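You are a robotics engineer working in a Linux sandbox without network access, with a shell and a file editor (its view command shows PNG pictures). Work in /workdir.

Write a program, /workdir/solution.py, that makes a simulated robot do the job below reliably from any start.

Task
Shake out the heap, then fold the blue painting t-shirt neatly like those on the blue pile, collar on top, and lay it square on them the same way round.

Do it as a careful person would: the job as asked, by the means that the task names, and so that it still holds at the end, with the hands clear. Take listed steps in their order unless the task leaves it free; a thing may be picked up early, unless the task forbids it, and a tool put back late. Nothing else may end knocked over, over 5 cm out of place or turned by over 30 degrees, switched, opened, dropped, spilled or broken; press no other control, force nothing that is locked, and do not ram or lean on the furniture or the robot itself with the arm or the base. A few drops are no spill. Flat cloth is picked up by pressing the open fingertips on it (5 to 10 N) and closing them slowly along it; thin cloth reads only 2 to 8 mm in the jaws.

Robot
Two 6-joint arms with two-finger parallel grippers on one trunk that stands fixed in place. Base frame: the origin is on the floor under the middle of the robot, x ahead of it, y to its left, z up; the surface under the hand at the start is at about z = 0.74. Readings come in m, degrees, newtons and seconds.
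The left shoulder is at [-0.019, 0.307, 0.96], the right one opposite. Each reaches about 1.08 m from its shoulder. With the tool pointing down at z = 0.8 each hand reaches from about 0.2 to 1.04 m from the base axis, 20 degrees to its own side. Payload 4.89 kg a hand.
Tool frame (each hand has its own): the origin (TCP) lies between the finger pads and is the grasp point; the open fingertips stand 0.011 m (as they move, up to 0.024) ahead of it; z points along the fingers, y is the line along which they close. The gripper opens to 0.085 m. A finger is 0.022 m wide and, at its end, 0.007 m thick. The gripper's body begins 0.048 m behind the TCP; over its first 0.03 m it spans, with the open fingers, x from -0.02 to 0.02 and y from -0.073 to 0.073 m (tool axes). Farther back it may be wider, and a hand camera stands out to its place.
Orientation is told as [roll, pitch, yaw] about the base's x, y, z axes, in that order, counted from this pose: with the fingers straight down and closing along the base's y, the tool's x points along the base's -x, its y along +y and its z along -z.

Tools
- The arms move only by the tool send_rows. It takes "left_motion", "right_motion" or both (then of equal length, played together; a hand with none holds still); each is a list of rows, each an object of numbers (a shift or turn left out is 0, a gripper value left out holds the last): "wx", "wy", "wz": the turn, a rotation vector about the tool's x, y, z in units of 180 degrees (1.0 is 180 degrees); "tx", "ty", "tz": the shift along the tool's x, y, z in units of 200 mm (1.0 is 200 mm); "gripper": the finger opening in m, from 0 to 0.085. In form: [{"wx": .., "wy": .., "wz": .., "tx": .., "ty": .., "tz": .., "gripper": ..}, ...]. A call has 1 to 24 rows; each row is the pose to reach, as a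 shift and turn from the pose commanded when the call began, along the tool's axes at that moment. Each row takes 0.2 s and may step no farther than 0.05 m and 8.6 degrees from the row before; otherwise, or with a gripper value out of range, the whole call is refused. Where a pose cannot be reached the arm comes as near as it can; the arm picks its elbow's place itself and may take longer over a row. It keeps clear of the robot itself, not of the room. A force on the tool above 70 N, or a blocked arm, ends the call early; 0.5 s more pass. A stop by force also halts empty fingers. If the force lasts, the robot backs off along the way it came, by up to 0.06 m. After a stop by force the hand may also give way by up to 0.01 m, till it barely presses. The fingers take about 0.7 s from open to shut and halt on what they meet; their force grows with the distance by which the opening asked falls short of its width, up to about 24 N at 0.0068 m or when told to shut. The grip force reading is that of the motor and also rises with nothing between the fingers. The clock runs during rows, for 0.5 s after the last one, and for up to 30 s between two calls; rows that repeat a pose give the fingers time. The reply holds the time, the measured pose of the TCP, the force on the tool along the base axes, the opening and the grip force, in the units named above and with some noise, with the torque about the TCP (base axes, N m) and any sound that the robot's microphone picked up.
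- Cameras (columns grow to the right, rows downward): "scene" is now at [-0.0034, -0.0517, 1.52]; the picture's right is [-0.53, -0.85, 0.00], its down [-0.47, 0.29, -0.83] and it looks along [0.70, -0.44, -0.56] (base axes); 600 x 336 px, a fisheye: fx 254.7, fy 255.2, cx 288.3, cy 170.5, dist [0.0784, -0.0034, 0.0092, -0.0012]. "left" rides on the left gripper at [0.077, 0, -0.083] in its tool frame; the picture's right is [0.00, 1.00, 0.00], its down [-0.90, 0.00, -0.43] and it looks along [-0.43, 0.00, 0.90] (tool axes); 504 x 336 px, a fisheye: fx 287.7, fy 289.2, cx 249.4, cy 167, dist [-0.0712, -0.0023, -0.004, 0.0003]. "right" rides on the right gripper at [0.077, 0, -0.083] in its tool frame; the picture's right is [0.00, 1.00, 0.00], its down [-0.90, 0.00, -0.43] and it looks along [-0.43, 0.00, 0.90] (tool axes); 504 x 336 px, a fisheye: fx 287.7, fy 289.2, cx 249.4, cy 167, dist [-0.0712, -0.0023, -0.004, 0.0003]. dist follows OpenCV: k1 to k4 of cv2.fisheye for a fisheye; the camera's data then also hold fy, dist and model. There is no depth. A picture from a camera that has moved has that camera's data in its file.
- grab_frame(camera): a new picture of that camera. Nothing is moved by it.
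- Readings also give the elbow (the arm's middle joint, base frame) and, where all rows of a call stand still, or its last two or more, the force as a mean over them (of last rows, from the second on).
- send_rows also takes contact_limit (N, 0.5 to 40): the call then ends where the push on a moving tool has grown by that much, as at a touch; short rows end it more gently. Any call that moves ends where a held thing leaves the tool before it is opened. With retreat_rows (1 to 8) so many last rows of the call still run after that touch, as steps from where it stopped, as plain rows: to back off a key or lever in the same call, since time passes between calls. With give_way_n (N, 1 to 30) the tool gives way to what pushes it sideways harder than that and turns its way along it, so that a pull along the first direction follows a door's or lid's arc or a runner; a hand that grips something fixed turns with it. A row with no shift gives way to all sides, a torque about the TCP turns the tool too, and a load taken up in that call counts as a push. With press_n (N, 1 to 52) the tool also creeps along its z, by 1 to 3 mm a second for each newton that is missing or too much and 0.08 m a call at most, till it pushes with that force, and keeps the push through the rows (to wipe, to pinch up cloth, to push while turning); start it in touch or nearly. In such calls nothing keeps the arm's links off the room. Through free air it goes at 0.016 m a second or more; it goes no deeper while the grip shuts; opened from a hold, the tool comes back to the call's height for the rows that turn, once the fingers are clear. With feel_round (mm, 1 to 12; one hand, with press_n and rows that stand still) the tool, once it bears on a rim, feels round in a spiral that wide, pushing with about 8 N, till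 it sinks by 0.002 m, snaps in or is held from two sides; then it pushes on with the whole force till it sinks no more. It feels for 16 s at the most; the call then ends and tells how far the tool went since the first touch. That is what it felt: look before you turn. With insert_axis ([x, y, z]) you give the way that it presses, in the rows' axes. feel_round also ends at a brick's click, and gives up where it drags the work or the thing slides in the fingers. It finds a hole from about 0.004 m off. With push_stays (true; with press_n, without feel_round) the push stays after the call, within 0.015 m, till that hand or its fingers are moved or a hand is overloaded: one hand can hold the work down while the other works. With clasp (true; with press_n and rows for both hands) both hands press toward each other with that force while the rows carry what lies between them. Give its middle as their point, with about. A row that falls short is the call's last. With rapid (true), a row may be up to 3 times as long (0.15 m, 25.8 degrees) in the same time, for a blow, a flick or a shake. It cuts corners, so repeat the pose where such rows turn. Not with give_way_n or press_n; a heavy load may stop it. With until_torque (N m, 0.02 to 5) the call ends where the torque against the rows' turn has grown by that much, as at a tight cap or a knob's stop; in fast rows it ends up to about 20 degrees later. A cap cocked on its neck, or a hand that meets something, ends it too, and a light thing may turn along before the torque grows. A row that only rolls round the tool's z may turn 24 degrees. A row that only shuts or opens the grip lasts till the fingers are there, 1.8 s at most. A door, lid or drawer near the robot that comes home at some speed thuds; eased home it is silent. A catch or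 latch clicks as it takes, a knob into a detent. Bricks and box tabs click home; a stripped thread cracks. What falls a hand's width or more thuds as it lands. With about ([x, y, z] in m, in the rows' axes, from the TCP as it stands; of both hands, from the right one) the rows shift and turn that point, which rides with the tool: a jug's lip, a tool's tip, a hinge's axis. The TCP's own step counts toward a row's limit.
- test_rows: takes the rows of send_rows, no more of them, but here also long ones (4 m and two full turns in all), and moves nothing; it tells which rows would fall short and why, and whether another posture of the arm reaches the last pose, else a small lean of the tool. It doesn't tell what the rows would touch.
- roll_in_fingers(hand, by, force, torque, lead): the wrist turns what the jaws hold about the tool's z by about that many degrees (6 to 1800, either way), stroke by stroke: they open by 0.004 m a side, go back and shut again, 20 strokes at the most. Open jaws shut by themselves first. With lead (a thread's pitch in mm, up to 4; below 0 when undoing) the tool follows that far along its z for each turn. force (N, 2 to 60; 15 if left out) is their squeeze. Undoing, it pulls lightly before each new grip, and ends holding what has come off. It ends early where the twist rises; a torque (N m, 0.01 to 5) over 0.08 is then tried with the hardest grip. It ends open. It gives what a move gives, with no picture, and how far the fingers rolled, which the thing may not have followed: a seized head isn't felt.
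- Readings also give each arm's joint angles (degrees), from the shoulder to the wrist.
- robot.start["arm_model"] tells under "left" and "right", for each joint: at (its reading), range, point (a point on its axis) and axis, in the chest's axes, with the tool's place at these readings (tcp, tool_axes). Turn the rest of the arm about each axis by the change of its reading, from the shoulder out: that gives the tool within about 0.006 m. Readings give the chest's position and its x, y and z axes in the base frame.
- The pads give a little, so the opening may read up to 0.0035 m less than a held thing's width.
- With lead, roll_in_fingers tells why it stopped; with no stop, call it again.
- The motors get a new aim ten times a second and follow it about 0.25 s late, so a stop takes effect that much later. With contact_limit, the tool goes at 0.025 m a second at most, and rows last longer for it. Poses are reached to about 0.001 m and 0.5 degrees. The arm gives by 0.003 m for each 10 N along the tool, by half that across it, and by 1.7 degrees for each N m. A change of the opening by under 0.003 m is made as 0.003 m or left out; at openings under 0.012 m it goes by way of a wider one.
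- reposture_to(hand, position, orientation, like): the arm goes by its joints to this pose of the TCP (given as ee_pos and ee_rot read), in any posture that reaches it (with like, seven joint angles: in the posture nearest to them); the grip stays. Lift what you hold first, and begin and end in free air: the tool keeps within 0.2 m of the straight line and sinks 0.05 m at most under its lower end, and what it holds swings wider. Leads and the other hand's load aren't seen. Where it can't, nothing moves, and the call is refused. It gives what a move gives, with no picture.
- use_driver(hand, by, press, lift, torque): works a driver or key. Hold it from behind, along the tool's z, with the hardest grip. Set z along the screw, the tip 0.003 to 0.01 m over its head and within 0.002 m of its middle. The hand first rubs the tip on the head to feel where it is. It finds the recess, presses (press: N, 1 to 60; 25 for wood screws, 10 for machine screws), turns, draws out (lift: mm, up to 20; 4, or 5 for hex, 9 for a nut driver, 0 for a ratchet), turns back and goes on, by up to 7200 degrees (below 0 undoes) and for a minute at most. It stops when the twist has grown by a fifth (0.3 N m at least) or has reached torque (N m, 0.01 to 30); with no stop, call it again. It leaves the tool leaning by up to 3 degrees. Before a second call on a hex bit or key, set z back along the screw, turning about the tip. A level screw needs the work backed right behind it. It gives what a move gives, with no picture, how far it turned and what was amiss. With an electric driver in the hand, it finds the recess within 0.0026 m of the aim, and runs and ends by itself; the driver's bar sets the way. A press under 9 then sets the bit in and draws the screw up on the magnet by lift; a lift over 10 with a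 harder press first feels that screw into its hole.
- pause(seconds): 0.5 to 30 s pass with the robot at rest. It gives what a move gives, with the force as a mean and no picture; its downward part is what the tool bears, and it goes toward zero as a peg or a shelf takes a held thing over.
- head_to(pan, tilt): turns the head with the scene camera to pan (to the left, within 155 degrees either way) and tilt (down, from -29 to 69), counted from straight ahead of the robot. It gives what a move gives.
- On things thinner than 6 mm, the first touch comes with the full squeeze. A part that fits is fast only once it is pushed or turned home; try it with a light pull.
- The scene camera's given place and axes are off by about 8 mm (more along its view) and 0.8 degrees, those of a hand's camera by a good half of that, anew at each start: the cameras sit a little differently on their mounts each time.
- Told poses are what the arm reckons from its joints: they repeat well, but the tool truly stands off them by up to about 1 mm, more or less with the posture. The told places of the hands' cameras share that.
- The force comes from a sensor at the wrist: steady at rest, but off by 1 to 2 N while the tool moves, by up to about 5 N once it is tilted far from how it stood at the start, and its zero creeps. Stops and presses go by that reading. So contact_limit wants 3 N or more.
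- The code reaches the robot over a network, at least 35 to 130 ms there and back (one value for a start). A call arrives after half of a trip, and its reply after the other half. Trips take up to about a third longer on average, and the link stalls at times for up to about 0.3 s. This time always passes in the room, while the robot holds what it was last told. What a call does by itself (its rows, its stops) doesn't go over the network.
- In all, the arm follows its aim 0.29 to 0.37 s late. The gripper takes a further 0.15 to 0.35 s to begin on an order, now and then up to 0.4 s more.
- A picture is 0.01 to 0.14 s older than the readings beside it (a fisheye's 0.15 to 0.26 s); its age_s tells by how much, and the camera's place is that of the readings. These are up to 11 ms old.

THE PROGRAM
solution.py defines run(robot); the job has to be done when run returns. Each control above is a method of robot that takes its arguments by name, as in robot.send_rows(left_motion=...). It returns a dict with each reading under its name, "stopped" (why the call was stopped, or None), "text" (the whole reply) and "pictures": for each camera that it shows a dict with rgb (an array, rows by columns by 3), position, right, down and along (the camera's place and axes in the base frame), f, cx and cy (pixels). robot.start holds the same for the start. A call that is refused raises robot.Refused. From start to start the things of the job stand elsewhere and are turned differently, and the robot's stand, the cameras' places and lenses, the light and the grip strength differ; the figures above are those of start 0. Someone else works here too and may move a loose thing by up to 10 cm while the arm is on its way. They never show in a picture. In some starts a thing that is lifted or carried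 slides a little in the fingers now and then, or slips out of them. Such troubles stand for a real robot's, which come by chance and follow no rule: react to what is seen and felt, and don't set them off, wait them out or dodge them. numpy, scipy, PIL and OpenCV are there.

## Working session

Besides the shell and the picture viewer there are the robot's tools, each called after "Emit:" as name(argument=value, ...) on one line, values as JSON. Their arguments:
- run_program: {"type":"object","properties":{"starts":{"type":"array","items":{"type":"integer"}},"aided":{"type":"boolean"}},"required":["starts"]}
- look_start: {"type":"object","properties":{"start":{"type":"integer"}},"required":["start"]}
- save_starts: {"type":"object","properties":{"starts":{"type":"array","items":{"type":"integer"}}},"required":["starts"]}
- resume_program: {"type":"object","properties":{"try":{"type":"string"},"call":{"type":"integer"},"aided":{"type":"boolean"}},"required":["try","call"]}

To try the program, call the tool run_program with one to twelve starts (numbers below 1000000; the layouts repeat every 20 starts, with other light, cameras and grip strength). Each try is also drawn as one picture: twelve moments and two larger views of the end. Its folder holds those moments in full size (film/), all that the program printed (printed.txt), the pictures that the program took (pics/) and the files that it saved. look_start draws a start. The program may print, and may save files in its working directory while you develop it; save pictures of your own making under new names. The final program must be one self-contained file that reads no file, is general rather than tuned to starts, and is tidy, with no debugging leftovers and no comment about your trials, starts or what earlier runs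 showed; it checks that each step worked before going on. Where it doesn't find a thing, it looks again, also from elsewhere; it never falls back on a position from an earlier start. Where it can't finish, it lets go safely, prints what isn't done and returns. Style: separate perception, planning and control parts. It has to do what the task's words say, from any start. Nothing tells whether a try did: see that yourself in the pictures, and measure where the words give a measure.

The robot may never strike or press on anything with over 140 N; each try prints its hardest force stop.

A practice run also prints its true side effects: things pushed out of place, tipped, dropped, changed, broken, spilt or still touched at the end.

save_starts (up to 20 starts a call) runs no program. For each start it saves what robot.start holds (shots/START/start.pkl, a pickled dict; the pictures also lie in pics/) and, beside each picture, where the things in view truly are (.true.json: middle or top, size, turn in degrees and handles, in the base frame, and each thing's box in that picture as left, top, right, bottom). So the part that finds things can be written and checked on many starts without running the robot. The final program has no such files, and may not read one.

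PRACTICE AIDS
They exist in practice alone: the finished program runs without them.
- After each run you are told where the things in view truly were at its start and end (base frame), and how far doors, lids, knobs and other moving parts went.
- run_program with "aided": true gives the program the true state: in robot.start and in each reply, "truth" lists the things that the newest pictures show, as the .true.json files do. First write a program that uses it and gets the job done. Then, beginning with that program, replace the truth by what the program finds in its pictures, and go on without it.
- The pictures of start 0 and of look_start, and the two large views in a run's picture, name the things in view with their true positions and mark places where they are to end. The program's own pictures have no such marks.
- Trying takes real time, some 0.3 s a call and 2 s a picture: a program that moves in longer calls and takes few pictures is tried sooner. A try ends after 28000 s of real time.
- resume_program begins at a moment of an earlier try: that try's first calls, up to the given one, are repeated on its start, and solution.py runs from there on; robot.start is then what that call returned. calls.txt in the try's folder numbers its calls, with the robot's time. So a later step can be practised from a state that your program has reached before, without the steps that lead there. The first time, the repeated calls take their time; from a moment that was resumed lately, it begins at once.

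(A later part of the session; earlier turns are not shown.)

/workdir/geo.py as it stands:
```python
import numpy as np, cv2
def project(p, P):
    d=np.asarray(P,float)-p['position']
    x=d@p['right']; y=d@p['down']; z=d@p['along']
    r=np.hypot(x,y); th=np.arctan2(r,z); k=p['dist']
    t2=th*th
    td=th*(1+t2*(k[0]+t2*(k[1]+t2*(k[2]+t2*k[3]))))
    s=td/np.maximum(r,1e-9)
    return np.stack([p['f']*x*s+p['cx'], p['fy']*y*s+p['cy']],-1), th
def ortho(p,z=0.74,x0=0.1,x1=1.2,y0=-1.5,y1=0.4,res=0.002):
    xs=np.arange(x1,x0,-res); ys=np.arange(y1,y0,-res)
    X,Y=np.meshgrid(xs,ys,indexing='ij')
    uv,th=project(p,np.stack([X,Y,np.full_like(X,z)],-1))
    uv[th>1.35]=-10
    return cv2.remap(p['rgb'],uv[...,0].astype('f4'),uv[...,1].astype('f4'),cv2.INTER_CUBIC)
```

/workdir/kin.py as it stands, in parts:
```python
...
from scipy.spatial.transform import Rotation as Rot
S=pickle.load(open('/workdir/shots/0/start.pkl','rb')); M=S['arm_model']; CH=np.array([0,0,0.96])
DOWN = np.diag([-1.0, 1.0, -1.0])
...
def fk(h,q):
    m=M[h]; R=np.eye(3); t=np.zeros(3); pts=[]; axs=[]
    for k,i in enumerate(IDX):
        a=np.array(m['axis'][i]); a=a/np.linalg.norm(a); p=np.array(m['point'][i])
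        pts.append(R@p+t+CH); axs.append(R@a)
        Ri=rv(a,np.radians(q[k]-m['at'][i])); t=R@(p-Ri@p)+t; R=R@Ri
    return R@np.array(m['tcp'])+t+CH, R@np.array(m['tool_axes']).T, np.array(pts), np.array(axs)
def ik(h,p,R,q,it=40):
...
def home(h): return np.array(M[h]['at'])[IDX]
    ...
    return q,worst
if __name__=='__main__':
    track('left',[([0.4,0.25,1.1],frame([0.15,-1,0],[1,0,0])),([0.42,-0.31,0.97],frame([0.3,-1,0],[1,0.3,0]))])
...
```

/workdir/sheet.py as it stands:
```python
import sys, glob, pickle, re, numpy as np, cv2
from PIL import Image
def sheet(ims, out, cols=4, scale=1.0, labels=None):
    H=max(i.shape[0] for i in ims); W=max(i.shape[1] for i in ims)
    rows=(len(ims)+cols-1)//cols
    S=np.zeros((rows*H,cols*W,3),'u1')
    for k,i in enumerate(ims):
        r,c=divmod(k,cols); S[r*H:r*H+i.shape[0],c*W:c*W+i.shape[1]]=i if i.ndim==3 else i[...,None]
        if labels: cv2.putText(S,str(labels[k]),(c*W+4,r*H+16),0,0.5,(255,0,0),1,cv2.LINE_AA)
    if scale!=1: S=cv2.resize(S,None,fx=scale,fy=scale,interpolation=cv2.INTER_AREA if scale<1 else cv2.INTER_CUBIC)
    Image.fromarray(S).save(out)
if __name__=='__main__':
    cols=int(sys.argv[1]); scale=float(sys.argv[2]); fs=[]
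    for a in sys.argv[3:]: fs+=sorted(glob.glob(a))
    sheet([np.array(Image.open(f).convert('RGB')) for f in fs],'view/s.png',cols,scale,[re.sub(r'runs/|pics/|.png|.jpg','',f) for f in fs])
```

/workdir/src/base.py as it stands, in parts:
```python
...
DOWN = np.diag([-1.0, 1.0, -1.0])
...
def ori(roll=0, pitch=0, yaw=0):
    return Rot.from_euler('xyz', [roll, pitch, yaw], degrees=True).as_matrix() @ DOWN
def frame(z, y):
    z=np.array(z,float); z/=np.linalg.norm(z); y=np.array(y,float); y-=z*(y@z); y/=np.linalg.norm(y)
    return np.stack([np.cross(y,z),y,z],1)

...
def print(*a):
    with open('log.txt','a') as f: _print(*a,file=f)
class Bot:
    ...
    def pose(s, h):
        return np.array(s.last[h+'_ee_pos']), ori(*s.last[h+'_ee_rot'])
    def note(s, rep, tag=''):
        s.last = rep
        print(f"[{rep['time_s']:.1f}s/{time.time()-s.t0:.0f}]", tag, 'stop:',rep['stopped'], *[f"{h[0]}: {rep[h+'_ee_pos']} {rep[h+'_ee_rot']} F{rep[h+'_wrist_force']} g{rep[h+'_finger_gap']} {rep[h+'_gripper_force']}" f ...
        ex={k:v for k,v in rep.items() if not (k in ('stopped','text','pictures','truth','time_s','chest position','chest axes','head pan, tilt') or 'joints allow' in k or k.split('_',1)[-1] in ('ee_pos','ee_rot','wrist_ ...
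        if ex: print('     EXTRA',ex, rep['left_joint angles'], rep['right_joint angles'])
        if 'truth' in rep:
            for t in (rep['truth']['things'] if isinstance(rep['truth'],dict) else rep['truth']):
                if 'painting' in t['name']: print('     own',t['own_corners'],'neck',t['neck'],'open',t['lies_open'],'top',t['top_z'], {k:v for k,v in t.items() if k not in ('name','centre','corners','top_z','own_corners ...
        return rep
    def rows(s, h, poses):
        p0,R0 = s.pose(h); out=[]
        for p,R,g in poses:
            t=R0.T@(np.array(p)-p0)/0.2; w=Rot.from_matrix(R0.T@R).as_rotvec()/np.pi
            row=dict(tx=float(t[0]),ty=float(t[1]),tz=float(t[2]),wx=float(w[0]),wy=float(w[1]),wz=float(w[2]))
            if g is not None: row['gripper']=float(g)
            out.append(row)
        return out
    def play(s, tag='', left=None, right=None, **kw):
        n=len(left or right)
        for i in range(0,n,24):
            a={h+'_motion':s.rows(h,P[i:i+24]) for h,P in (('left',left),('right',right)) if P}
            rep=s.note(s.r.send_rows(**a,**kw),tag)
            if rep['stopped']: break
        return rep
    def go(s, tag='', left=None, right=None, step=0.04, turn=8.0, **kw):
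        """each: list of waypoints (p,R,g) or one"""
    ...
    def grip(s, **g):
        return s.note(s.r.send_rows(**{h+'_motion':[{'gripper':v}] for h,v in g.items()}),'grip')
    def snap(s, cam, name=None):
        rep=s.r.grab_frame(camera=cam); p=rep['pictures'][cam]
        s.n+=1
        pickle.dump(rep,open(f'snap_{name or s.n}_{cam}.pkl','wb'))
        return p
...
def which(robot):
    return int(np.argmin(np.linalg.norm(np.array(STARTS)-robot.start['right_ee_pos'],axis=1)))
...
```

View /workdir/view/s.png

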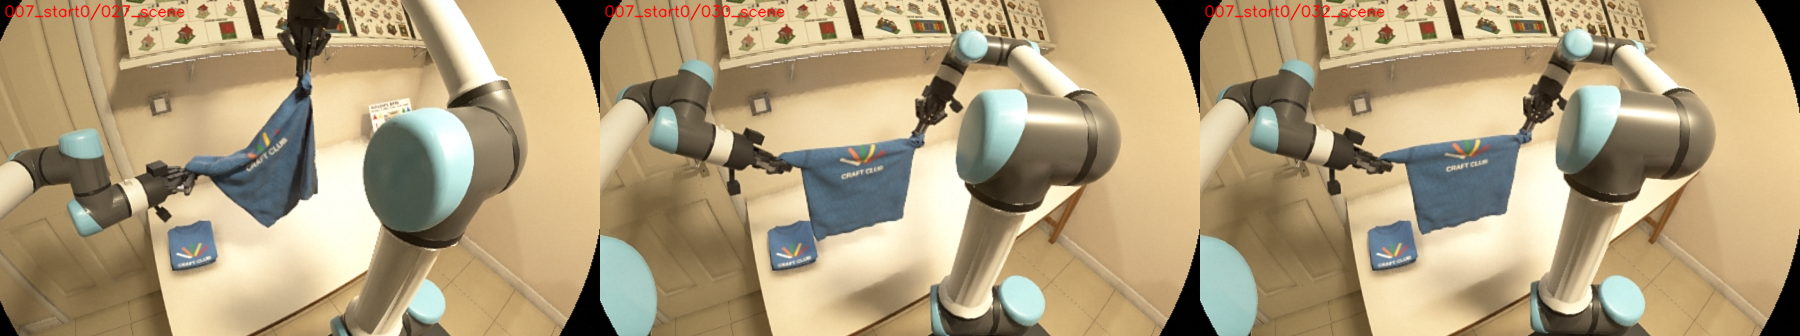

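```bash
cd /workdir; cat >> src/base.py <<'E'
def pinch(b, w=0.04, z=0.7655, hover=0.05, **G):
    """G: hand=(xy,R)"""
    b.go('hover',step=0.1,turn=20,rapid=True,**{h:([p[0],p[1],z+hover],R,w) for h,(p,R) in G.items()})
    b.go('down',step=0.03,**{h:([p[0],p[1],z],R,w) for h,(p,R) in G.items()})
    P={h:b.pose(h) for h in G}
    return b.play('press',press_n=7,**{h:[(p,R,w)]*1+[(p,R,g) for g in (w*.75,w*.5,w*.25,0.0,0)] for h,(p,R) in P.items()})
def lean(dirn,deg,R):
    d=np.array([dirn[0],dirn[1],0.]); d/=np.linalg.norm(d)
    return Rot.from_rotvec(np.cross([0,0,-1],d)*np.radians(deg)).as_matrix()@R
E
cat > e.py <<'E'
def run(robot):
    b=Bot(robot)
    RL=frame([0.3,-1,-0.7],[1,0.3,0])
    b.go('fwd',left=[([0.72,-0.27,1.03],RL,None),([0.66,-0.27,0.93],None,None),([0.42,-0.27,0.81],None,None)],right=[([0.72,-0.70,1.03],ori(15,0,0),None),([0.66,-0.70,0.93],None,None),([0.42,-0.70,0.81],None,None)])
    b.grip(left=0.05,right=0.05)
    b.go('up',left=([0.42,-0.1,1.1],None,None),right=([0.45,-0.5,1.1],ori(),0.085),step=0.1,turn=20,rapid=True)
    b.note(robot.reposture_to(hand='left',position=[0.45,-0.2,1.1],orientation=[0,0,0],like=[45,25,0,70,95,90,45]),'rep')
    b.snap('right'); b.snap('left'); b.snap('scene')
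E
cat src/base.py e.py > solution.py; tail -1 runs/007_start0/calls.txt
```

```text
25 35.1 s grab_frame
```

Emit:
resume_program(try="runs/007_start0", call=25, aided=true)

```text
start 0: the program ran to its end; ended at 45 s after 7 calls; force stops 0; side effects: none; picture: runs/008_start0/film.png
truly, at the start (base frame, m): blue painting t-shirt middle [0.592, -0.39, 0.772], its own corners (two of the hem, then the upper outer ends) [[0.671, -0.384, 0.741], [0.599, -0.393, 0.741], [0.543, -0.291, 0.741], [0.647, -0.466, 0.741]], the middle of its top edge [0.508, -0.366, 0.745], 20% lying open; folded blue t-shirt middle [0.705, -0.018, 0.771], turned -97.0 degrees; folded blue t-shirt middle [0.715, -0.022, 0.75], turned -99.0 degrees
truly, at the end (base frame, m): blue painting t-shirt middle [0.663, -0.516, 0.757], its own corners (two of the hem, then the upper outer ends) [[0.626, -0.304, 0.749], [0.606, -0.552, 0.742], [0.724, -0.651, 0.764], [0.723, -0.33, 0.741]], the middle of its top edge [0.71, -0.54, 0.742], 33% lying open
```

```bash
cd /workdir; d=$(ls -d runs/* | tail -1); cat $d/log.txt; python3 sheet.py 2 1.3 "$d/pics/*.png"
```

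```text
[36.9s/16] fwd stop: None l: [0.6489, -0.1851, 1.0961] [0.7, -53.3, -73.4] F[2.2, -1.7, -0.6] g0.0032 23.9 r: [0.6577, -0.6247, 1.095] [20.7, 0.2, 0.1] F[0.4, 4.7, -0.8] g0.004 24.0 []
     EXTRA {'left hand out of reach, approached as far as the arm can': 'row 5 (row 5: joint 4 at its end (1 is at the shoulder); short by 0.011 m and 0.0 degrees)'} [26.9, 60.6, 0.0, 8.4, -67.8, -55.0, 148.1] [-37.5, 22.4, 0.0, 68.8, 78.2, 73.8, -39.4]
     own [[0.667, -0.242, 0.83], [0.648, -0.536, 0.804], [0.667, -0.616, 1.074], [0.649, -0.186, 1.076]] neck [0.67, -0.402, 1.013] open 0.17 top 1.124 {}
[38.8s/33] grip stop: None l: [0.6494, -0.1843, 1.0969] [0.8, -53.4, -73.4] F[1.6, 1.4, -0.3] g0.0505 0.1 r: [0.6566, -0.6253, 1.0942] [20.7, 0.1, 0.0] F[0.3, 1.2, -0.7] g0.05 0.2 []
     EXTRA {'left_mean force': [1.67, 0.74, -0.41], 'right_mean force': [0.3, 1.96, -0.69]} [26.9, 60.4, 0.0, 8.7, -67.6, -55.1, 148.1] [-37.6, 22.3, 0.0, 69.2, 78.4, 73.8, -39.4]
     own [[0.626, -0.304, 0.749], [0.606, -0.552, 0.742], [0.724, -0.651, 0.763], [0.723, -0.33, 0.741]] neck [0.71, -0.54, 0.742] open 0.33 top 0.804 {}
[40.4s/35] up stop: None l: [0.42, -0.0997, 1.0999] [1.1, -53.7, -73.5] F[2.6, 1.9, 0.0] g0.0505 0.2 r: [0.4502, -0.5012, 1.0987] [-0.2, -0.2, 0.3] F[1.0, 0.1, 0.1] g0.0853 0.1 []
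     own [[0.626, -0.304, 0.749], [0.606, -0.552, 0.742], [0.724, -0.651, 0.764], [0.723, -0.33, 0.741]] neck [0.71, -0.54, 0.742] open 0.33 top 0.804 {}
[44.3s/41] rep stop: None l: [0.4497, -0.1999, 1.0999] [0.1, 0.0, 0.1] F[0.5, -0.4, -0.2] g0.0505 0.1 r: [0.4501, -0.5006, 1.0994] [-0.1, 0.0, 0.3] F[0.6, 0.7, 0.7] g0.0853 0.0 []
     own [[0.626, -0.304, 0.749], [0.606, -0.552, 0.742], [0.724, -0.651, 0.764], [0.723, -0.33, 0.741]] neck [0.71, -0.54, 0.742] open 0.33 top 0.804 {}
```

View /workdir/view/s.png

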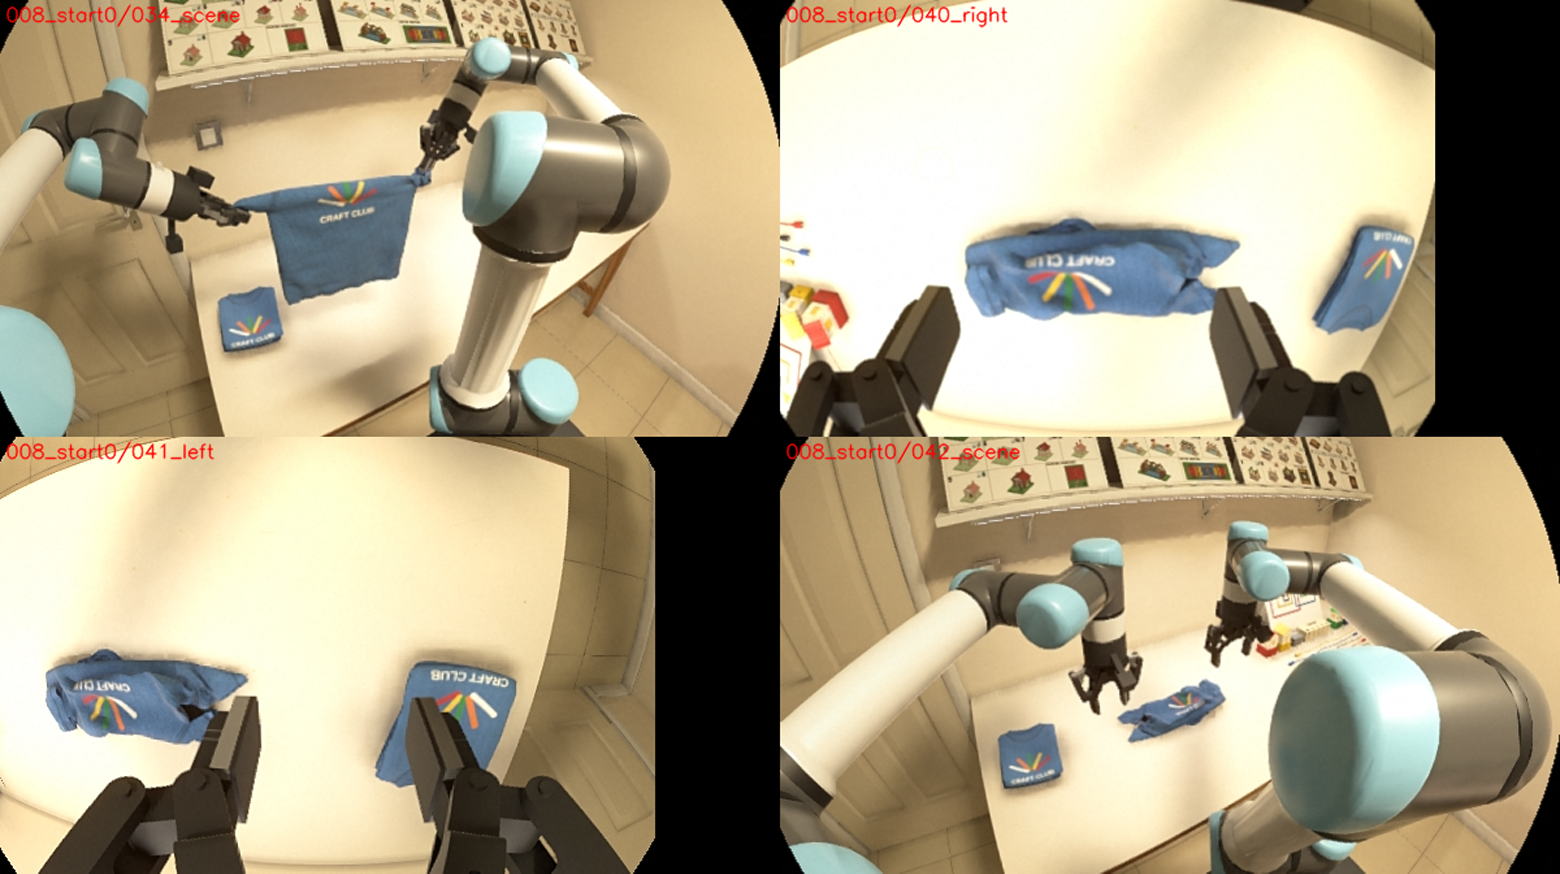

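```bash
cd /workdir; python3 - <<'E'
import pickle, json, numpy as np, cv2
from geo import *; from sheet import sheet
ims=[]
for f,c,i in [('runs/002_start0/snap_1_right.pkl','right',0),('shots/12/start.pkl','right',12),('shots/19/start.pkl','right',19),('shots/13/start.pkl','right',13)]:
    p=pickle.load(open(f,'rb'))['pictures'][c]
    im=ortho(p,0.745,0.44,0.76,-0.54,-0.22,0.0007).copy()
    t=json.load(open(f'shots/{i}/pics/000_right.true.json'))['things'][0]
    im=np.clip(im*1.5,0,255).astype('u1')
    for k,q in enumerate(t['own_corners']+[t['neck']]):
        u=(int((-0.22-q[1])/0.0007),int((0.76-q[0])/0.0007)); cv2.circle(im,u,3,(255,0,0),-1); cv2.putText(im,str(k),u,0,0.5,(255,0,0))
    ims.append(im)
sheet(ims,'view/s.png',4)
E
```

```text
(no output)
```

View /workdir/view/s.png

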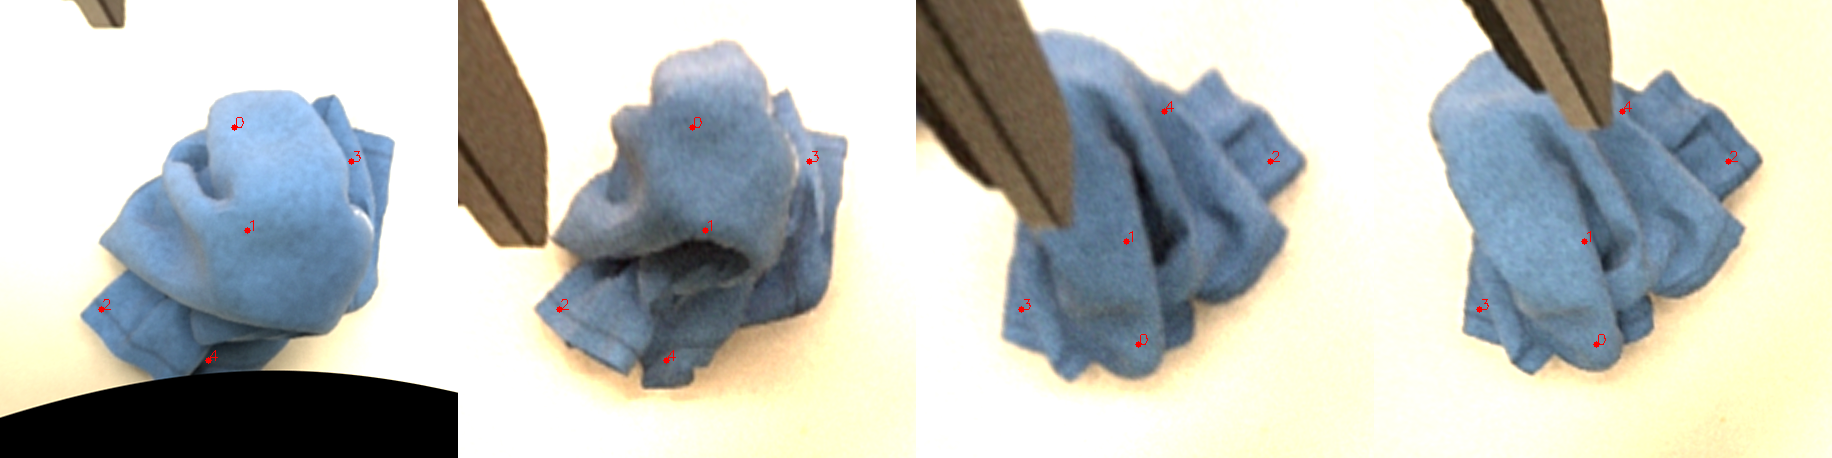

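```bash
cd /workdir; cat > tri.py <<'E'
import pickle, numpy as np
from geo import *
def ray(p,uv):
    x=(uv[0]-p['cx'])/p['f']; y=(uv[1]-p['cy'])/p['fy']; td=np.hypot(x,y); k=p['dist']; th=td
    for _ in range(20): t2=th*th; th=td/(1+t2*(k[0]+t2*(k[1]+t2*(k[2]+t2*k[3]))))
    return (p['right']*x+p['down']*y)/td*np.sin(th)+p['along']*np.cos(th)
def tri(L):
    A=np.zeros((3,3)); b=np.zeros(3)
    for p,uv in L:
        d=ray(p,uv); Q=np.eye(3)-np.outer(d,d); A+=Q; b+=Q@p['position']
    return np.linalg.solve(A,b)
if __name__=='__main__':
    import glob
    s=pickle.load(open('shots/4/start.pkl','rb'))['pictures']['scene']
    l=pickle.load(open(sorted(glob.glob('runs/003_start0/snap_*_left.pkl'))[-1],'rb'))['pictures']['left']
    # front lower edge of the shelf: a line along y seen from both cameras
    for uv1 in [(225,100),(400,103),(540,113)]:
        for uv2 in [(430,240),(330,150)]:
            d1=ray(s,uv1); d2=ray(l,uv2)
            t=np.linalg.solve(np.array([[d1[0],-d2[0]],[d1[2],-d2[2]]]),(l['position']-s['position'])[[0,2]])
            print((s['position']+t[0]*d1).round(3))
E
python3 tri.py
cat >> src/base.py <<'E'
BASE={'left':np.array([0.06,0.42]),'right':np.array([0.06,-0.42])}
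def need_lean(h,p,lim=0.80):
    r=np.linalg.norm(np.array(p[:2])-BASE[h]); a=np.radians(np.arange(0,90,1.0))
    d=np.hypot(np.sqrt(r*r-0.134**2)-0.242*np.sin(a)-0.1*np.cos(a), p[2]+0.242*np.cos(a)-0.1*np.sin(a)-0.96)
    ok=np.nonzero(d<=lim)[0]
    return float(ok[0]) if len(ok) else float(np.argmin(d))
def outward(h,p):
    v=np.array(p[:2])-BASE[h]; r=np.linalg.norm(v)
    return np.degrees(np.arctan2(v[1],v[0])+np.arcsin(0.134/r)*(1 if h=='left' else -1))
def tool(h,p,yaw,least=0):
    o=np.radians(outward(h,p))
    return lean([np.cos(o),np.sin(o)],max(least,need_lean(h,p)),ori(0,0,yaw))
def path(b,tag,step=0.045,turn=8,least=0,**W):
    """W: hand=[(p,yaw,g),...]"""
    kw={k:W.pop(k) for k in list(W) if k not in BASE}
    return b.go(tag,step=step,turn=turn,**{h:[(p,tool(h,p,yaw,least),g) for p,yaw,g in w] for h,w in W.items()},**kw)
def pinch2(b,w=0.04,hover=0.07,z=0.0,force=7,**G):
    P={}
    for h,(p,yaw) in G.items():
        tip=np.array([p[0],p[1],0.742+z]); R=tool(h,tip+[0,0,0.02],yaw)
        P[h]=(tip-R[:,2]*0.0225+[0,0,0.011*abs(R[2,0])+(w/2+0.007)*abs(R[2,1])],R)
    b.go('hover',step=0.12,turn=22,rapid=True,**{h:(p+[0,0,hover],R,w) for h,(p,R) in P.items()})
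    b.go('down',step=0.03,**{h:[(p+[0,0,0.012],R,w),(p,R,w)] for h,(p,R) in P.items()})
    P={h:b.pose(h) for h in G}
    return b.play('press',press_n=force,**{h:[(p,R,w)]*1+[(p,R,g) for g in (w*.75,w*.5,w*.25,0.0,0)] for h,(p,R) in P.items()})
def shake2(b,v,n=2,hands=('left','right')):
    P={h:b.pose(h) for h in hands}; v=np.array(v,float)
    b.play('shake',rapid=True,**{h:[(p+v,R,None),(p,R,None)]*n+[(p,R,None)] for h,(p,R) in P.items()})
E
cat > mock.py <<'E'
import sys, pickle, numpy as np, os
from scipy.spatial.transform import Rotation as Rot
import kin
class Refused(Exception): pass
def segdist(a,b,c,d):
    t=np.linspace(0,1,12)[:,None]; A=a+(b-a)*t; B=c+(d-c)*t
    return np.linalg.norm(A[:,None]-B[None],axis=2).min()
def caps(h,q):
    p,R,pts,ax=kin.fk(h,q); s=ax[1]*np.sign(ax[1]@(pts[1]-pts[0]))
    sh=pts[0]+s*0.138; el=pts[2]; elo=el+s*0.131
    w2=pts[4]; w3=w2+ax[4]*(ax[4]@(pts[5]-w2))
    return {'upper':(sh,elo,0.06),'elbow':(el-s*0.04,elo+s*0.04,0.06),'fore':(el,pts[3],0.045),'w1':(pts[3],w2,0.05),'w2':(w2-(w3-w2)*0.4,w3,0.05),'w3':(w3-R[:,2]*0.04,p-R[:,2]*0.13,0.047),
            'grip':(p-R[:,2]*0.07+R[:,1]*0.045,p-R[:,2]*0.07-R[:,1]*0.045,0.028),'cam':(p-R[:,2]*0.09,p-R[:,2]*0.09+R[:,0]*0.08,0.022)}
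class Mock:
    Refused=Refused
    def __init__(s,k,truth=None):
        s.start=pickle.load(open(f'/workdir/shots/{k}/start.pkl','rb')); s.truth=truth; s.t=0; s.n=0
        s.q={h:np.array(s.start[h+'_joint angles'])[kin.IDX] for h in ('left','right')}; s.g={'left':.085,'right':.085}
        if truth: s.start['truth']=truth(s)
    def rep(s):
        r=dict(s.start); r['time_s']=s.t; r['pictures']={}; r.pop('arm_model')
        for h in s.q:
            p,R,_,_=kin.fk(h,s.q[h]); r[h+'_ee_pos']=[round(float(v),4) for v in p]; r[h+'_ee_rot']=[round(float(v),2) for v in Rot.from_matrix(R@kin.DOWN.T).as_euler('xyz',degrees=True)]
            r[h+'_joint angles']=[round(float(v),1) for v in np.insert(s.q[h],2,0)]; r[h+'_finger_gap']=max(s.g[h],0.003)
        if s.truth: r['truth']=s.truth(s)
        return r
    def send_rows(s,left_motion=None,right_motion=None,rapid=False,**kw):
        s.n+=1; M={h:m for h,m in (('left',left_motion),('right',right_motion)) if m}; P={h:kin.fk(h,s.q[h])[:2] for h in M}; msg={}
        n=len(next(iter(M.values()))); assert all(len(m)==n for m in M.values()) and n<=24
        prev={h:(np.zeros(3),np.eye(3)) for h in M}
        for i in range(n):
            for h,m in M.items():
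                r=m[i]; t=np.array([r.get(k,0) for k in ('tx','ty','tz')])*0.2; W=Rot.from_rotvec(np.array([r.get(k,0) for k in ('wx','wy','wz')])*np.pi).as_matrix()
                f=3 if rapid else 1
                if np.linalg.norm(t-prev[h][0])>0.05*f+1e-6 or np.degrees(Rot.from_matrix(prev[h][1].T@W).magnitude())>8.6*f: raise Refused(f'step too long {h} row {i}')
                prev[h]=(t,W); p,R=P[h]
                s.q[h],e=kin.ik(h,p+R@t,R@W,s.q[h]); s.g[h]=r.get('gripper',s.g[h])
                if e>0.001: msg[h+' short']=(i,round(e,3),s.q[h].round())
                if min(abs(s.q[h][4]),180-abs(s.q[h][4]))<20: msg[h+' wrist singular']=(i,s.q[h].round())
            C={h:caps(h,s.q[h]) for h in s.q}
            for a,A in C['left'].items():
                for b,B in C['right'].items():
                    d=segdist(A[0],A[1],B[0],B[1])-A[2]-B[2]
                    if d<0.025 and d<msg.get('close',(9,))[0]: msg['close']=(round(d,3),a,b,i)
            for h in C:
                for a,A in C[h].items():
                    for e in A[:2]:
                        if e[0]>0.28 and e[2]-A[2]<0.75: msg[h+' low']=(a,i,round(e[2]-A[2],3))
                        if e[0]+A[2]>0.84 and e[2]+A[2]>1.28 or e[0]+A[2]>1.04: msg[h+' shelf/wall']=(a,i,e.round(2))
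        if msg: print('call',s.n,'t',round(s.t,1),{h:kin.fk(h,s.q[h])[0].round(2) for h in M},msg)
        s.t+=n*0.2+0.6
        return s.rep()
    def grab_frame(s,camera): return {'pictures':{camera:s.start['pictures'][camera]},'text':'','stopped':None}
    def head_to(s,**k): return s.rep()
    def pause(s,seconds): s.t+=seconds; return s.rep()
def load():
    src=open('/workdir/solution.py').read(); os.makedirs('/tmp/mock',exist_ok=True); os.chdir('/tmp/mock')
    if os.path.exists('log.txt'): os.remove('log.txt')
    G={'__name__':'sol'}; exec(compile(src,'solution.py','exec'),G); return G
E
cat > e.py <<'E'
def run(robot):
    b=Bot(robot); k=which(robot); print('start',k)
    b.note(robot.head_to(pan=-35,tilt=45),'head')
    own=np.array(truth(b)['own_corners']); t1=own[2][1]>own[3][1]
    v=k%2
    if t1: L=([0.545,-0.293],-40); R=([0.648,-0.477],[90,75][v])
    else:  L=([0.543,-0.284],[-90,-70][v]); R=([0.646,-0.467],-40 if v else 50)
    pinch2(b,w=0.035,hover=0.13,left=L,right=R)
    yl,yr=L[1],R[1]
    d=np.array([0.45,-0.893,0]); c=np.array([0.56,-0.36,1.13]); half=0.215
    path(b,'lift',left=[([*L[0],0.9],yl,None),(c-d*half,yl,None)],right=[([*R[0],0.9],yr,None),(c+d*half,yr,None)])
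    b.snap('scene')
    shake2(b,[[0,0,-0.1],[0.08,0.04,0]][(k//2)%2])
    b.snap('scene')
    # sideways lay-down
    d=np.array([0.94,-0.34,0]); n=np.array([-0.34,-0.94,0])
    end=np.array([0.535,-0.635,0.785]); 
    C=[end-n*0.36+[0,0,0.30],end-n*0.24+[0,0,0.22],end]
    path(b,'lay',left=[(c-d*half,yl+43,None) for c in C],right=[(c+d*half,yr+43,None) for c in C])
    b.grip(left=0.04,right=0.04)
    pl,_=b.pose('left'); pr,_=b.pose('right')
    path(b,'away',step=0.12,turn=22,rapid=True,left=[(pl+[0,0.02,0.1],yl+43,None),([0.5,-0.1,1.1],0,0.085)],right=[(pr+[0,0,0.1],yr+43,None),([0.53,-0.5,1.15],0,0.085)])
    b.snap('right','a')
    own=np.array(truth(b)['own_corners'])
    # corner 1 (wearer's right) goes to the left hand
    a,c=own[1],own[0]; e=(c-a)[:2]; e/=np.linalg.norm(e); hy=np.degrees(np.arctan2(e[1],e[0]))+90; hy=(hy+180)%360-180
    print('hem',a,c,hy)
    if np.linalg.norm(a[:2]-BASE['left'])>1.03 or np.linalg.norm(a-c)<0.22: return
    o=[0,90][(k//4)%2]
    yl=(hy+o+60+90)%180-90-60; yr=(hy+o+90)%180-90
    pinch2(b,left=(a,yl),right=(c,yr),hover=0.1)
    half=0.148; d=np.array([0,-1.0,0]); m=(a+c)/2; m[2]=1.16
    e=np.r_[e,0]; M=np.array([0.36,-0.50,1.17])
    mid=(e+d)/np.linalg.norm(e+d)
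    path(b,'lift',left=[(m-e*half,yl,None),((m+M)/2-mid*half,yl-hy/2,None),(M-d*half,yl-hy,None)],right=[(m+e*half,yr,None),((m+M)/2+mid*half,yr-hy/2,None),(M+d*half,yr-hy,None)])
    yl-=hy; yr-=hy
    b.snap('scene')
    C=[np.array([0.31,-0.50,1.15]),np.array([0.41,-0.50,1.08]),np.array([0.73,-0.495,0.78])]
    path(b,'lay',left=[(c-d*half,yl,None) for c in C],right=[(c+d*half,yr,None) for c in C])
    b.grip(left=0.04,right=0.04)
    pl,_=b.pose('left'); pr,_=b.pose('right')
    path(b,'away',step=0.12,turn=22,rapid=True,left=[(pl+[0,0.02,0.1],yl,None),([0.5,-0.1,1.1],0,0.085)],right=[(pr+[0,0,0.1],yr,None),([0.53,-0.5,1.15],0,0.085)])
    b.snap('right','b'); b.snap('left','b')
E
cat src/base.py e.py > solution.py
cat > m.py <<'E'
import mock, json, sys
for k in (0,1,4,9,6,11):
  G=mock.load()
  def truth(m):
    t=json.load(open(f'/workdir/shots/{k}/pics/000_scene.true.json'))['things']
    if m.n>6:
        t1=t[0]['own_corners'][2][1]>t[0]['own_corners'][3][1]
        A,B=[0.48,-0.35,.74],[0.76,-0.45,.74]
        t[0]['own_corners'][:2]=[A,B] if t1 else [B,A]
    return t
  print('==',k); m=mock.Mock(k,truth); G['run'](m); print(m.t)
E
python3 m.py
```

```text
[0.875 0.03  1.385]
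[0.86  0.029 1.388]
[ 0.849 -0.616  1.365]
[ 0.835 -0.607  1.368]
[ 0.837 -1.664  1.357]
[ 0.824 -1.638  1.36 ]
== 0
call 6 t 9.4 {'left': array([ 0.33, -0.56,  0.78]), 'right': array([ 0.74, -0.71,  0.79])} {'right shelf/wall': ('w3', 11, array([ 0.81, -0.51,  1.26])), 'close': (np.float64(-0.054), 'w2', 'elbow', 9)}
call 7 t 13.8 {'left': array([ 0.33, -0.56,  0.78]), 'right': array([ 0.74, -0.71,  0.79])} {'close': (np.float64(-0.022), 'w3', 'upper', 0)}
call 8 t 14.6 {'left': array([ 0.5, -0.1,  1.1]), 'right': array([ 0.53, -0.5 ,  1.15])} {'close': (np.float64(-0.066), 'w2', 'upper', 0)}
16.8
== 1
call 6 t 9.2 {'left': array([ 0.33, -0.56,  0.79]), 'right': array([ 0.74, -0.71,  0.79])} {'right shelf/wall': ('w3', 11, array([ 0.81, -0.51,  1.26])), 'close': (np.float64(-0.054), 'w2', 'elbow', 9)}
call 7 t 13.6 {'left': array([ 0.33, -0.56,  0.79]), 'right': array([ 0.74, -0.71,  0.79])} {'close': (np.float64(-0.022), 'w3', 'upper', 0)}
call 8 t 14.4 {'left': array([ 0.5, -0.1,  1.1]), 'right': array([ 0.53, -0.5 ,  1.15])} {'close': (np.float64(-0.066), 'w2', 'upper', 0)}
16.400000000000002
== 4
call 6 t 9.2 {'left': array([ 0.33, -0.56,  0.79]), 'right': array([ 0.74, -0.71,  0.79])} {'right shelf/wall': ('w3', 11, array([ 0.81, -0.51,  1.26])), 'close': (np.float64(-0.054), 'w2', 'elbow', 9)}
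call 7 t 13.6 {'left': array([ 0.33, -0.56,  0.79]), 'right': array([ 0.74, -0.71,  0.79])} {'close': (np.float64(-0.022), 'w3', 'upper', 0)}
call 8 t 14.4 {'left': array([ 0.5, -0.1,  1.1]), 'right': array([ 0.53, -0.5 ,  1.15])} {'close': (np.float64(-0.066), 'w2', 'upper', 0)}
call 12 t 20.8 {'left': array([ 0.36, -0.35,  1.17]), 'right': array([ 0.36, -0.65,  1.17])} {'close': (np.float64(0.005), 'w2', 'elbow', 8)}
call 13 t 25.4 {'left': array([ 0.73, -0.35,  0.78]), 'right': array([ 0.73, -0.64,  0.78])} {'close': (np.float64(-0.017), 'w2', 'elbow', 1)}
31.6
== 9
call 6 t 9.0 {'left': array([ 0.33, -0.56,  0.79]), 'right': array([ 0.74, -0.71,  0.78])} {'right shelf/wall': ('w3', 11, array([ 0.81, -0.51,  1.26])), 'close': (np.float64(-0.054), 'w2', 'elbow', 9)}
call 7 t 13.4 {'left': array([ 0.33, -0.56,  0.79]), 'right': array([ 0.74, -0.71,  0.78])} {'close': (np.float64(-0.022), 'w3', 'upper', 0)}
call 8 t 14.2 {'left': array([ 0.5, -0.1,  1.1]), 'right': array([ 0.53, -0.5 ,  1.15])} {'close': (np.float64(-0.066), 'w2', 'upper', 0)}
call 12 t 20.8 {'left': array([ 0.36, -0.35,  1.17]), 'right': array([ 0.36, -0.65,  1.17])} {'close': (np.float64(0.005), 'w2', 'elbow', 8)}
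call 13 t 25.4 {'left': array([ 0.73, -0.35,  0.78]), 'right': array([ 0.73, -0.64,  0.78])} {'close': (np.float64(-0.017), 'w2', 'elbow', 1)}
32.4
== 6
call 6 t 9.4 {'left': array([ 0.33, -0.56,  0.78]), 'right': array([ 0.74, -0.71,  0.79])} {'right shelf/wall': ('w3', 11, array([ 0.81, -0.51,  1.26])), 'close': (np.float64(-0.054), 'w2', 'elbow', 9)}
call 7 t 13.8 {'left': array([ 0.33, -0.56,  0.78]), 'right': array([ 0.74, -0.71,  0.79])} {'close': (np.float64(-0.022), 'w3', 'upper', 0)}
call 8 t 14.6 {'left': array([ 0.5, -0.1,  1.1]), 'right': array([ 0.53, -0.5 ,  1.15])} {'close': (np.float64(-0.066), 'w2', 'upper', 0)}
16.8
== 11
call 6 t 9.0 {'left': array([ 0.33, -0.56,  0.78]), 'right': array([ 0.74, -0.71,  0.78])} {'right shelf/wall': ('w3', 11, array([ 0.81, -0.51,  1.26])), 'close': (np.float64(-0.054), 'w2', 'elbow', 9)}
call 7 t 13.4 {'left': array([ 0.33, -0.56,  0.78]), 'right': array([ 0.74, -0.71,  0.78])} {'close': (np.float64(-0.022), 'w3', 'upper', 0)}
call 8 t 14.2 {'left': array([ 0.5, -0.1,  1.1]), 'right': array([ 0.53, -0.5 ,  1.15])} {'close': (np.float64(-0.066), 'w2', 'upper', 0)}
call 12 t 20.8 {'left': array([ 0.36, -0.35,  1.17]), 'right': array([ 0.36, -0.65,  1.17])} {'close': (np.float64(0.005), 'w2', 'elbow', 8)}
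call 13 t 25.4 {'left': array([ 0.73, -0.35,  0.78]), 'right': array([ 0.73, -0.64,  0.78])} {'close': (np.float64(-0.017), 'w2', 'elbow', 1)}
32.4
```

```bash
cd /workdir; cat > e.py <<'E'
def run(robot):
    b=Bot(robot); out=[]
    rng=np.random.default_rng(which(robot))
    for i in range(70):
        z=rng.choice([0.86,1.0,1.16]); L=np.array([rng.uniform(0.33,0.6),rng.uniform(-0.55,-0.25),z]); a=np.radians(rng.uniform(-110,0))
        R=L+np.array([np.cos(a),np.sin(a),0])*rng.choice([0.13,0.2,0.3])
        if need_lean('left',L)>45: continue
        yl=rng.choice([-90,0,-45]); yr=rng.choice([-90,0,90])
        r=robot.test_rows(left_motion=b.rows('left',[(L,tool('left',L,yl),None)]),right_motion=b.rows('right',[(R,tool('right',R,yr),None)]))
        out.append((L,R,yl,yr,r['text']))
    pickle.dump(out,open('tests.pkl','wb'))
E
cat src/base.py e.py > solution.py
```

```text
(no output)
```

Emit:
run_program(starts=[0,1], aided=true)

```text
start 0: the program ran to its end; ended at 4 s after 60 calls; force stops 0; side effects: none; picture: runs/009_start0/film.png
truly, at the start (base frame, m): blue painting t-shirt middle [0.592, -0.39, 0.772], its own corners (two of the hem, then the upper outer ends) [[0.671, -0.384, 0.741], [0.599, -0.393, 0.741], [0.543, -0.291, 0.741], [0.647, -0.466, 0.741]], the middle of its top edge [0.508, -0.366, 0.745], 20% lying open; folded blue t-shirt middle [0.705, -0.018, 0.771], turned -97.0 degrees; folded blue t-shirt middle [0.715, -0.022, 0.75], turned -99.0 degrees
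truly, at the end (base frame, m): blue painting t-shirt middle [0.592, -0.39, 0.772], its own corners (two of the hem, then the upper outer ends) [[0.671, -0.384, 0.741], [0.599, -0.393, 0.741], [0.543, -0.291, 0.741], [0.647, -0.466, 0.741]], the middle of its top edge [0.508, -0.366, 0.745], 20% lying open; folded blue t-shirt middle [0.705, -0.018, 0.771], turned -97.0 degrees; folded blue t-shirt middle [0.715, -0.022, 0.75], turned -99.0 degrees

start 1: the program ran to its end; ended at 3 s after 64 calls; force stops 0; side effects: none; picture: runs/009_start1/film.png
truly, at the start (base frame, m): blue painting t-shirt middle [0.592, -0.39, 0.772], its own corners (two of the hem, then the upper outer ends) [[0.671, -0.384, 0.741], [0.599, -0.393, 0.741], [0.543, -0.291, 0.741], [0.647, -0.466, 0.741]], the middle of its top edge [0.508, -0.366, 0.745], 20% lying open; folded blue t-shirt middle [0.811, -0.124, 0.771], turned -88.0 degrees; folded blue t-shirt middle [0.821, -0.119, 0.75], turned -90.0 degrees
truly, at the end (base frame, m): blue painting t-shirt middle [0.592, -0.39, 0.772], its own corners (two of the hem, then the upper outer ends) [[0.671, -0.384, 0.741], [0.599, -0.393, 0.741], [0.543, -0.291, 0.741], [0.647, -0.466, 0.741]], the middle of its top edge [0.508, -0.366, 0.745], 20% lying open; folded blue t-shirt middle [0.811, -0.124, 0.771], turned -88.0 degrees; folded blue t-shirt middle [0.821, -0.119, 0.75], turned -90.0 degrees
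```

```bash
cd /workdir; python3 - <<'E'
import pickle,glob,numpy as np,mock,kin,re
G={}; exec(open('src/base.py').read(),G); tool=G['tool']
rows=[]
for f in glob.glob('runs/009*/tests.pkl'):
    for L,R,yl,yr,t in pickle.load(open(f,'rb')):
        ql,_=kin.ik('left',L,tool('left',L,yl),kin.home('left'),100); qr,_=kin.ik('right',R,tool('right',R,yr),kin.home('right'),100)
        A=mock.caps('left',ql); B=mock.caps('right',qr)
        d=min((mock.segdist(a[0],a[1],b[0],b[1])-a[2]-b[2],n,m) for n,a in A.items() for m,b in B.items())
        rows.append((round(d[0],3),d[1],d[2],L.round(2),R.round(2),yl,yr,t[:230]))
rows.sort(key=lambda r:r[0])
for r in rows[:22]: print(*r)
print([ (r[0],r[1],r[2],'OK' if 'every' in r[-1] else r[-1][:90]) for r in rows[22:] if 'every' not in r[-1]], len(rows))
E
```

```text
-0.09 w2 w2 [ 0.4  -0.38  0.86] [ 0.52 -0.42  0.86] -90 -90 left hand would fall short: row 1 (row 1: the arm would meet the other arm; short by 0.067 m and 15.0 degrees; another posture of the arm reaches the last pose)
right hand would fall short: row 1 (row 1: the arm would meet the oth
-0.09 w2 w2 [ 0.53 -0.27  0.86] [ 0.66 -0.28  0.86] -45 -90 left hand would fall short: row 1 (row 1: the arm would meet the other arm; short by 0.059 m and 7.0 degrees; another posture of the arm reaches the last pose)
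right hand would fall short: row 1 (row 1: the arm would meet the othe
-0.068 w2 w2 [ 0.53 -0.4   0.86] [ 0.66 -0.41  0.86] -90 -90 left hand would fall short: row 1 (row 1: the arm would meet the other arm; short by 0.064 m and 13.0 degrees; another posture of the arm reaches the last pose)
right hand would fall short: row 1 (row 1: the arm would meet the oth
-0.063 w2 w2 [ 0.55 -0.35  0.86] [ 0.67 -0.4   0.86] -45 -90 left hand would fall short: row 1 (row 1: the arm would meet the other arm; short by 0.039 m and 5.0 degrees; another posture of the arm reaches the last pose)
right hand would fall short: row 1 (row 1: the arm would meet the othe
-0.056 w2 w2 [ 0.4  -0.32  0.86] [ 0.51 -0.39  0.86] -45 -90 left hand would fall short: row 1 (row 1: the arm would meet the other arm; short by 0.025 m and 3.0 degrees; another posture of the arm reaches the last pose)
right hand would fall short: row 1 (row 1: the arm would meet the othe
-0.05 w2 w2 [ 0.36 -0.26  1.16] [ 0.47 -0.32  1.16] -45 0 left hand would fall short: row 1 (row 1: the arm would meet the other arm; short by 0.034 m and 5.0 degrees; another posture of the arm reaches the last pose)
right hand would fall short: row 1 (row 1: the arm would meet the othe
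-0.046 w2 w2 [ 0.41 -0.37  0.86] [ 0.49 -0.47  0.86] -45 90 left hand would fall short: row 1 (row 1: the arm would meet the other arm; short by 0.021 m and 2.0 degrees; another posture of the arm reaches the last pose)
right hand would fall short: row 1 (row 1: the arm would meet the othe
-0.045 w2 w2 [ 0.38 -0.35  1.  ] [ 0.47 -0.44  1.  ] 0 -90 left hand would fall short: row 1 (row 1: the arm would meet the other arm; short by 0.024 m and 0.0 degrees; another posture of the arm reaches the last pose)
right hand would fall short: row 1 (row 1: the arm would meet the othe
-0.04 w2 upper [ 0.34 -0.53  0.86] [ 0.35 -0.73  0.86] 0 0 left hand would fall short: row 1 (row 1: the arm would meet the other arm; short by 0.064 m and 3.0 degrees; another posture of the arm reaches the last pose)
-0.04 w2 w2 [ 0.37 -0.35  1.16] [ 0.48 -0.42  1.16] -45 -90 left hand would fall short: row 1 (row 1: the arm would meet the other arm; short by 0.019 m and 3.0 degrees; another posture of the arm reaches the last pose)
right hand would fall short: row 1 (row 1: the arm would meet the othe
-0.04 w2 w2 [ 0.33 -0.32  0.86] [ 0.53 -0.33  0.86] 0 0 left hand would fall short: row 1 (row 1: the arm would meet the other arm; short by 0.07 m and 0.0 degrees; another posture of the arm reaches the last pose)
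right hand would fall short: row 1 (row 1: the arm would meet the other
-0.039 w2 w2 [ 0.34 -0.42  0.86] [ 0.5  -0.53  0.86] -90 -90 left hand would fall short: row 1 (row 1: the arm would meet the other arm; short by 0.017 m and 3.0 degrees; another posture of the arm reaches the last pose)
-0.039 w2 w2 [ 0.36 -0.36  0.86] [ 0.56 -0.39  0.86] 0 0 left hand would fall short: row 1 (row 1: the arm would meet the other arm; short by 0.075 m and 0.0 degrees; another posture of the arm reaches the last pose)
right hand would fall short: row 1 (row 1: the arm would meet the othe
-0.027 w2 w2 [ 0.41 -0.43  0.86] [ 0.6  -0.49  0.86] -45 0 every row is in reach
-0.02 w2 upper [ 0.38 -0.53  1.  ] [ 0.67 -0.61  1.  ] -45 90 every row is in reach
-0.02 w2 w2 [ 0.38 -0.46  0.86] [ 0.42 -0.59  0.86] -45 -90 every row is in reach
-0.018 w2 w2 [ 0.46 -0.26  1.  ] [ 0.64 -0.34  1.  ] -90 -90 every row is in reach
-0.017 w2 w2 [ 0.43 -0.45  1.  ] [ 0.54 -0.53  1.  ] -45 -90 every row is in reach
-0.017 w2 w2 [ 0.43 -0.33  1.  ] [ 0.59 -0.46  1.  ] -90 0 every row is in reach
-0.016 w2 w2 [ 0.34 -0.34  1.  ] [ 0.48 -0.48  1.  ] -90 90 every row is in reach
-0.015 w2 w1 [ 0.38 -0.35  0.86] [ 0.42 -0.47  0.86] 0 -90 every row is in reach
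-0.012 w2 w2 [ 0.54 -0.37  0.86] [ 0.74 -0.42  0.86] -90 90 every row is in reach
[(np.float64(-0.009), 'w3', 'elbow', 'right hand would fall short: row 1 (row 1: the arm would meet the other arm; short by 0.00')] 124
```

```bash
cd /workdir; sed -i "s/'w2':(w2-(w3-w2)\*0.4,w3,0.05)/'w2':(w2-(w3-w2)*0.35,w3,0.042)/; s/d<0.025 and/d<0.012 and/" mock.py
cat > e.py <<'E'
def run(robot):
    b=Bot(robot); k=which(robot); print('start',k)
    b.note(robot.head_to(pan=-35,tilt=45),'head')
    own=np.array(truth(b)['own_corners']); t1=own[2][1]>own[3][1]
    j=[0,1,2,3,5,4,9,11,13,16,18,19].index(k); v=j%2
    if t1: L=([0.545,-0.293],-40); R=([0.648,-0.477],[90,75][v])
    else:  L=([0.543,-0.284],[-90,-70][v]); R=([0.646,-0.467],-40 if v else 50)
    pinch2(b,w=0.035,hover=0.13,left=L,right=R)
    yl,yr=L[1],R[1]
    d=np.array([0.1,-0.995,0]); c=np.array([0.5,-0.42,1.13]); half=0.215
    path(b,'lift',left=[([*L[0],0.9],yl,None),(c-d*half,yl-20,None)],right=[([*R[0],0.9],yr,None),(c+d*half,yr-20,None)])
    yl-=20; yr-=20
    b.snap('scene')
    shake2(b,[[0,0,-0.1],[0.08,0.0,0]][(j//2)%2])
    b.snap('scene')
    C=[np.array([0.37,-0.46,1.09]),np.array([0.44,-0.49,1.0]),np.array([0.70,-0.50,0.785])]
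    path(b,'lay',left=[(c-d*half,yl,None) for c in C],right=[(c+d*half,yr,None) for c in C])
    b.grip(left=0.04,right=0.04)
    pl,_=b.pose('left'); pr,_=b.pose('right')
    path(b,'away',step=0.12,turn=22,rapid=True,left=[(pl+[0,0.02,0.1],yl,None),([0.5,-0.1,1.1],0,0.085)],right=[(pr+[0,0,0.1],yr,None),([0.5,-0.5,1.15],0,0.085)])
    b.snap('right','a')
    own=np.array(truth(b)['own_corners'])
    a,c=(own[1],own[0]) if own[1][1]>own[0][1] else (own[0],own[1])
    e=(c-a)[:2]; e/=np.linalg.norm(e); hy=np.degrees(np.arctan2(e[1],e[0]))+90; hy=(hy+180)%360-180
    print('hem',a,c,hy)
    if np.linalg.norm(a[:2]-BASE['left'])>1.03 or np.linalg.norm(a-c)<0.22: return
    o=[0,90,45][j%3]
    yl=hy-o; yr=hy+o
    pinch2(b,left=(a,yl),right=(c,yr),hover=0.1)
    half=0.148; d=np.array([0.15,-0.989,0]); M=np.array([0.42,-0.47,1.17])
    yl+=8-hy; yr+=8-hy
    path(b,'lift',left=[(M+[0.08,0,-0.15]-d*half,yl,None),(M-d*half,yl,None)],right=[(M+[0.08,0,-0.15]+d*half,yr,None),(M+d*half,yr,None)])
    b.snap('scene')
    C=[np.array([0.36,-0.50,1.15]),np.array([0.45,-0.51,1.06]),np.array([0.76,-0.48,0.78])]
    path(b,'lay',left=[(c-d*half,yl,None) for c in C],right=[(c+d*half,yr,None) for c in C])
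    b.grip(left=0.04,right=0.04)
    pl,_=b.pose('left'); pr,_=b.pose('right')
    path(b,'away',step=0.12,turn=22,rapid=True,left=[(pl+[0,0.02,0.1],yl,None),([0.5,-0.1,1.1],0,0.085)],right=[(pr+[0,0,0.1],yr,None),([0.53,-0.5,1.15],0,0.085)])
    b.snap('right','b'); b.snap('left','b')
E
cat src/base.py e.py > solution.py
cat > m.py <<'E'
import mock, json, sys
for k in (0,1,4,9,11):
  G=mock.load()
  def truth(m):
    t=json.load(open(f'/workdir/shots/{k}/pics/000_scene.true.json'))['things']
    if m.n>6:
        t[0]['own_corners'][:2]=[[0.41,-0.37,.74],[0.44,-0.67,.74]]
    return t
  print('==',k); m=mock.Mock(k,truth); G['run'](m); print(m.t)
E
python3 m.py
```

```text
== 0
28.800000000000004
== 1
29.000000000000004
== 4
28.800000000000004
== 9
29.200000000000003
== 11
29.200000000000006
```

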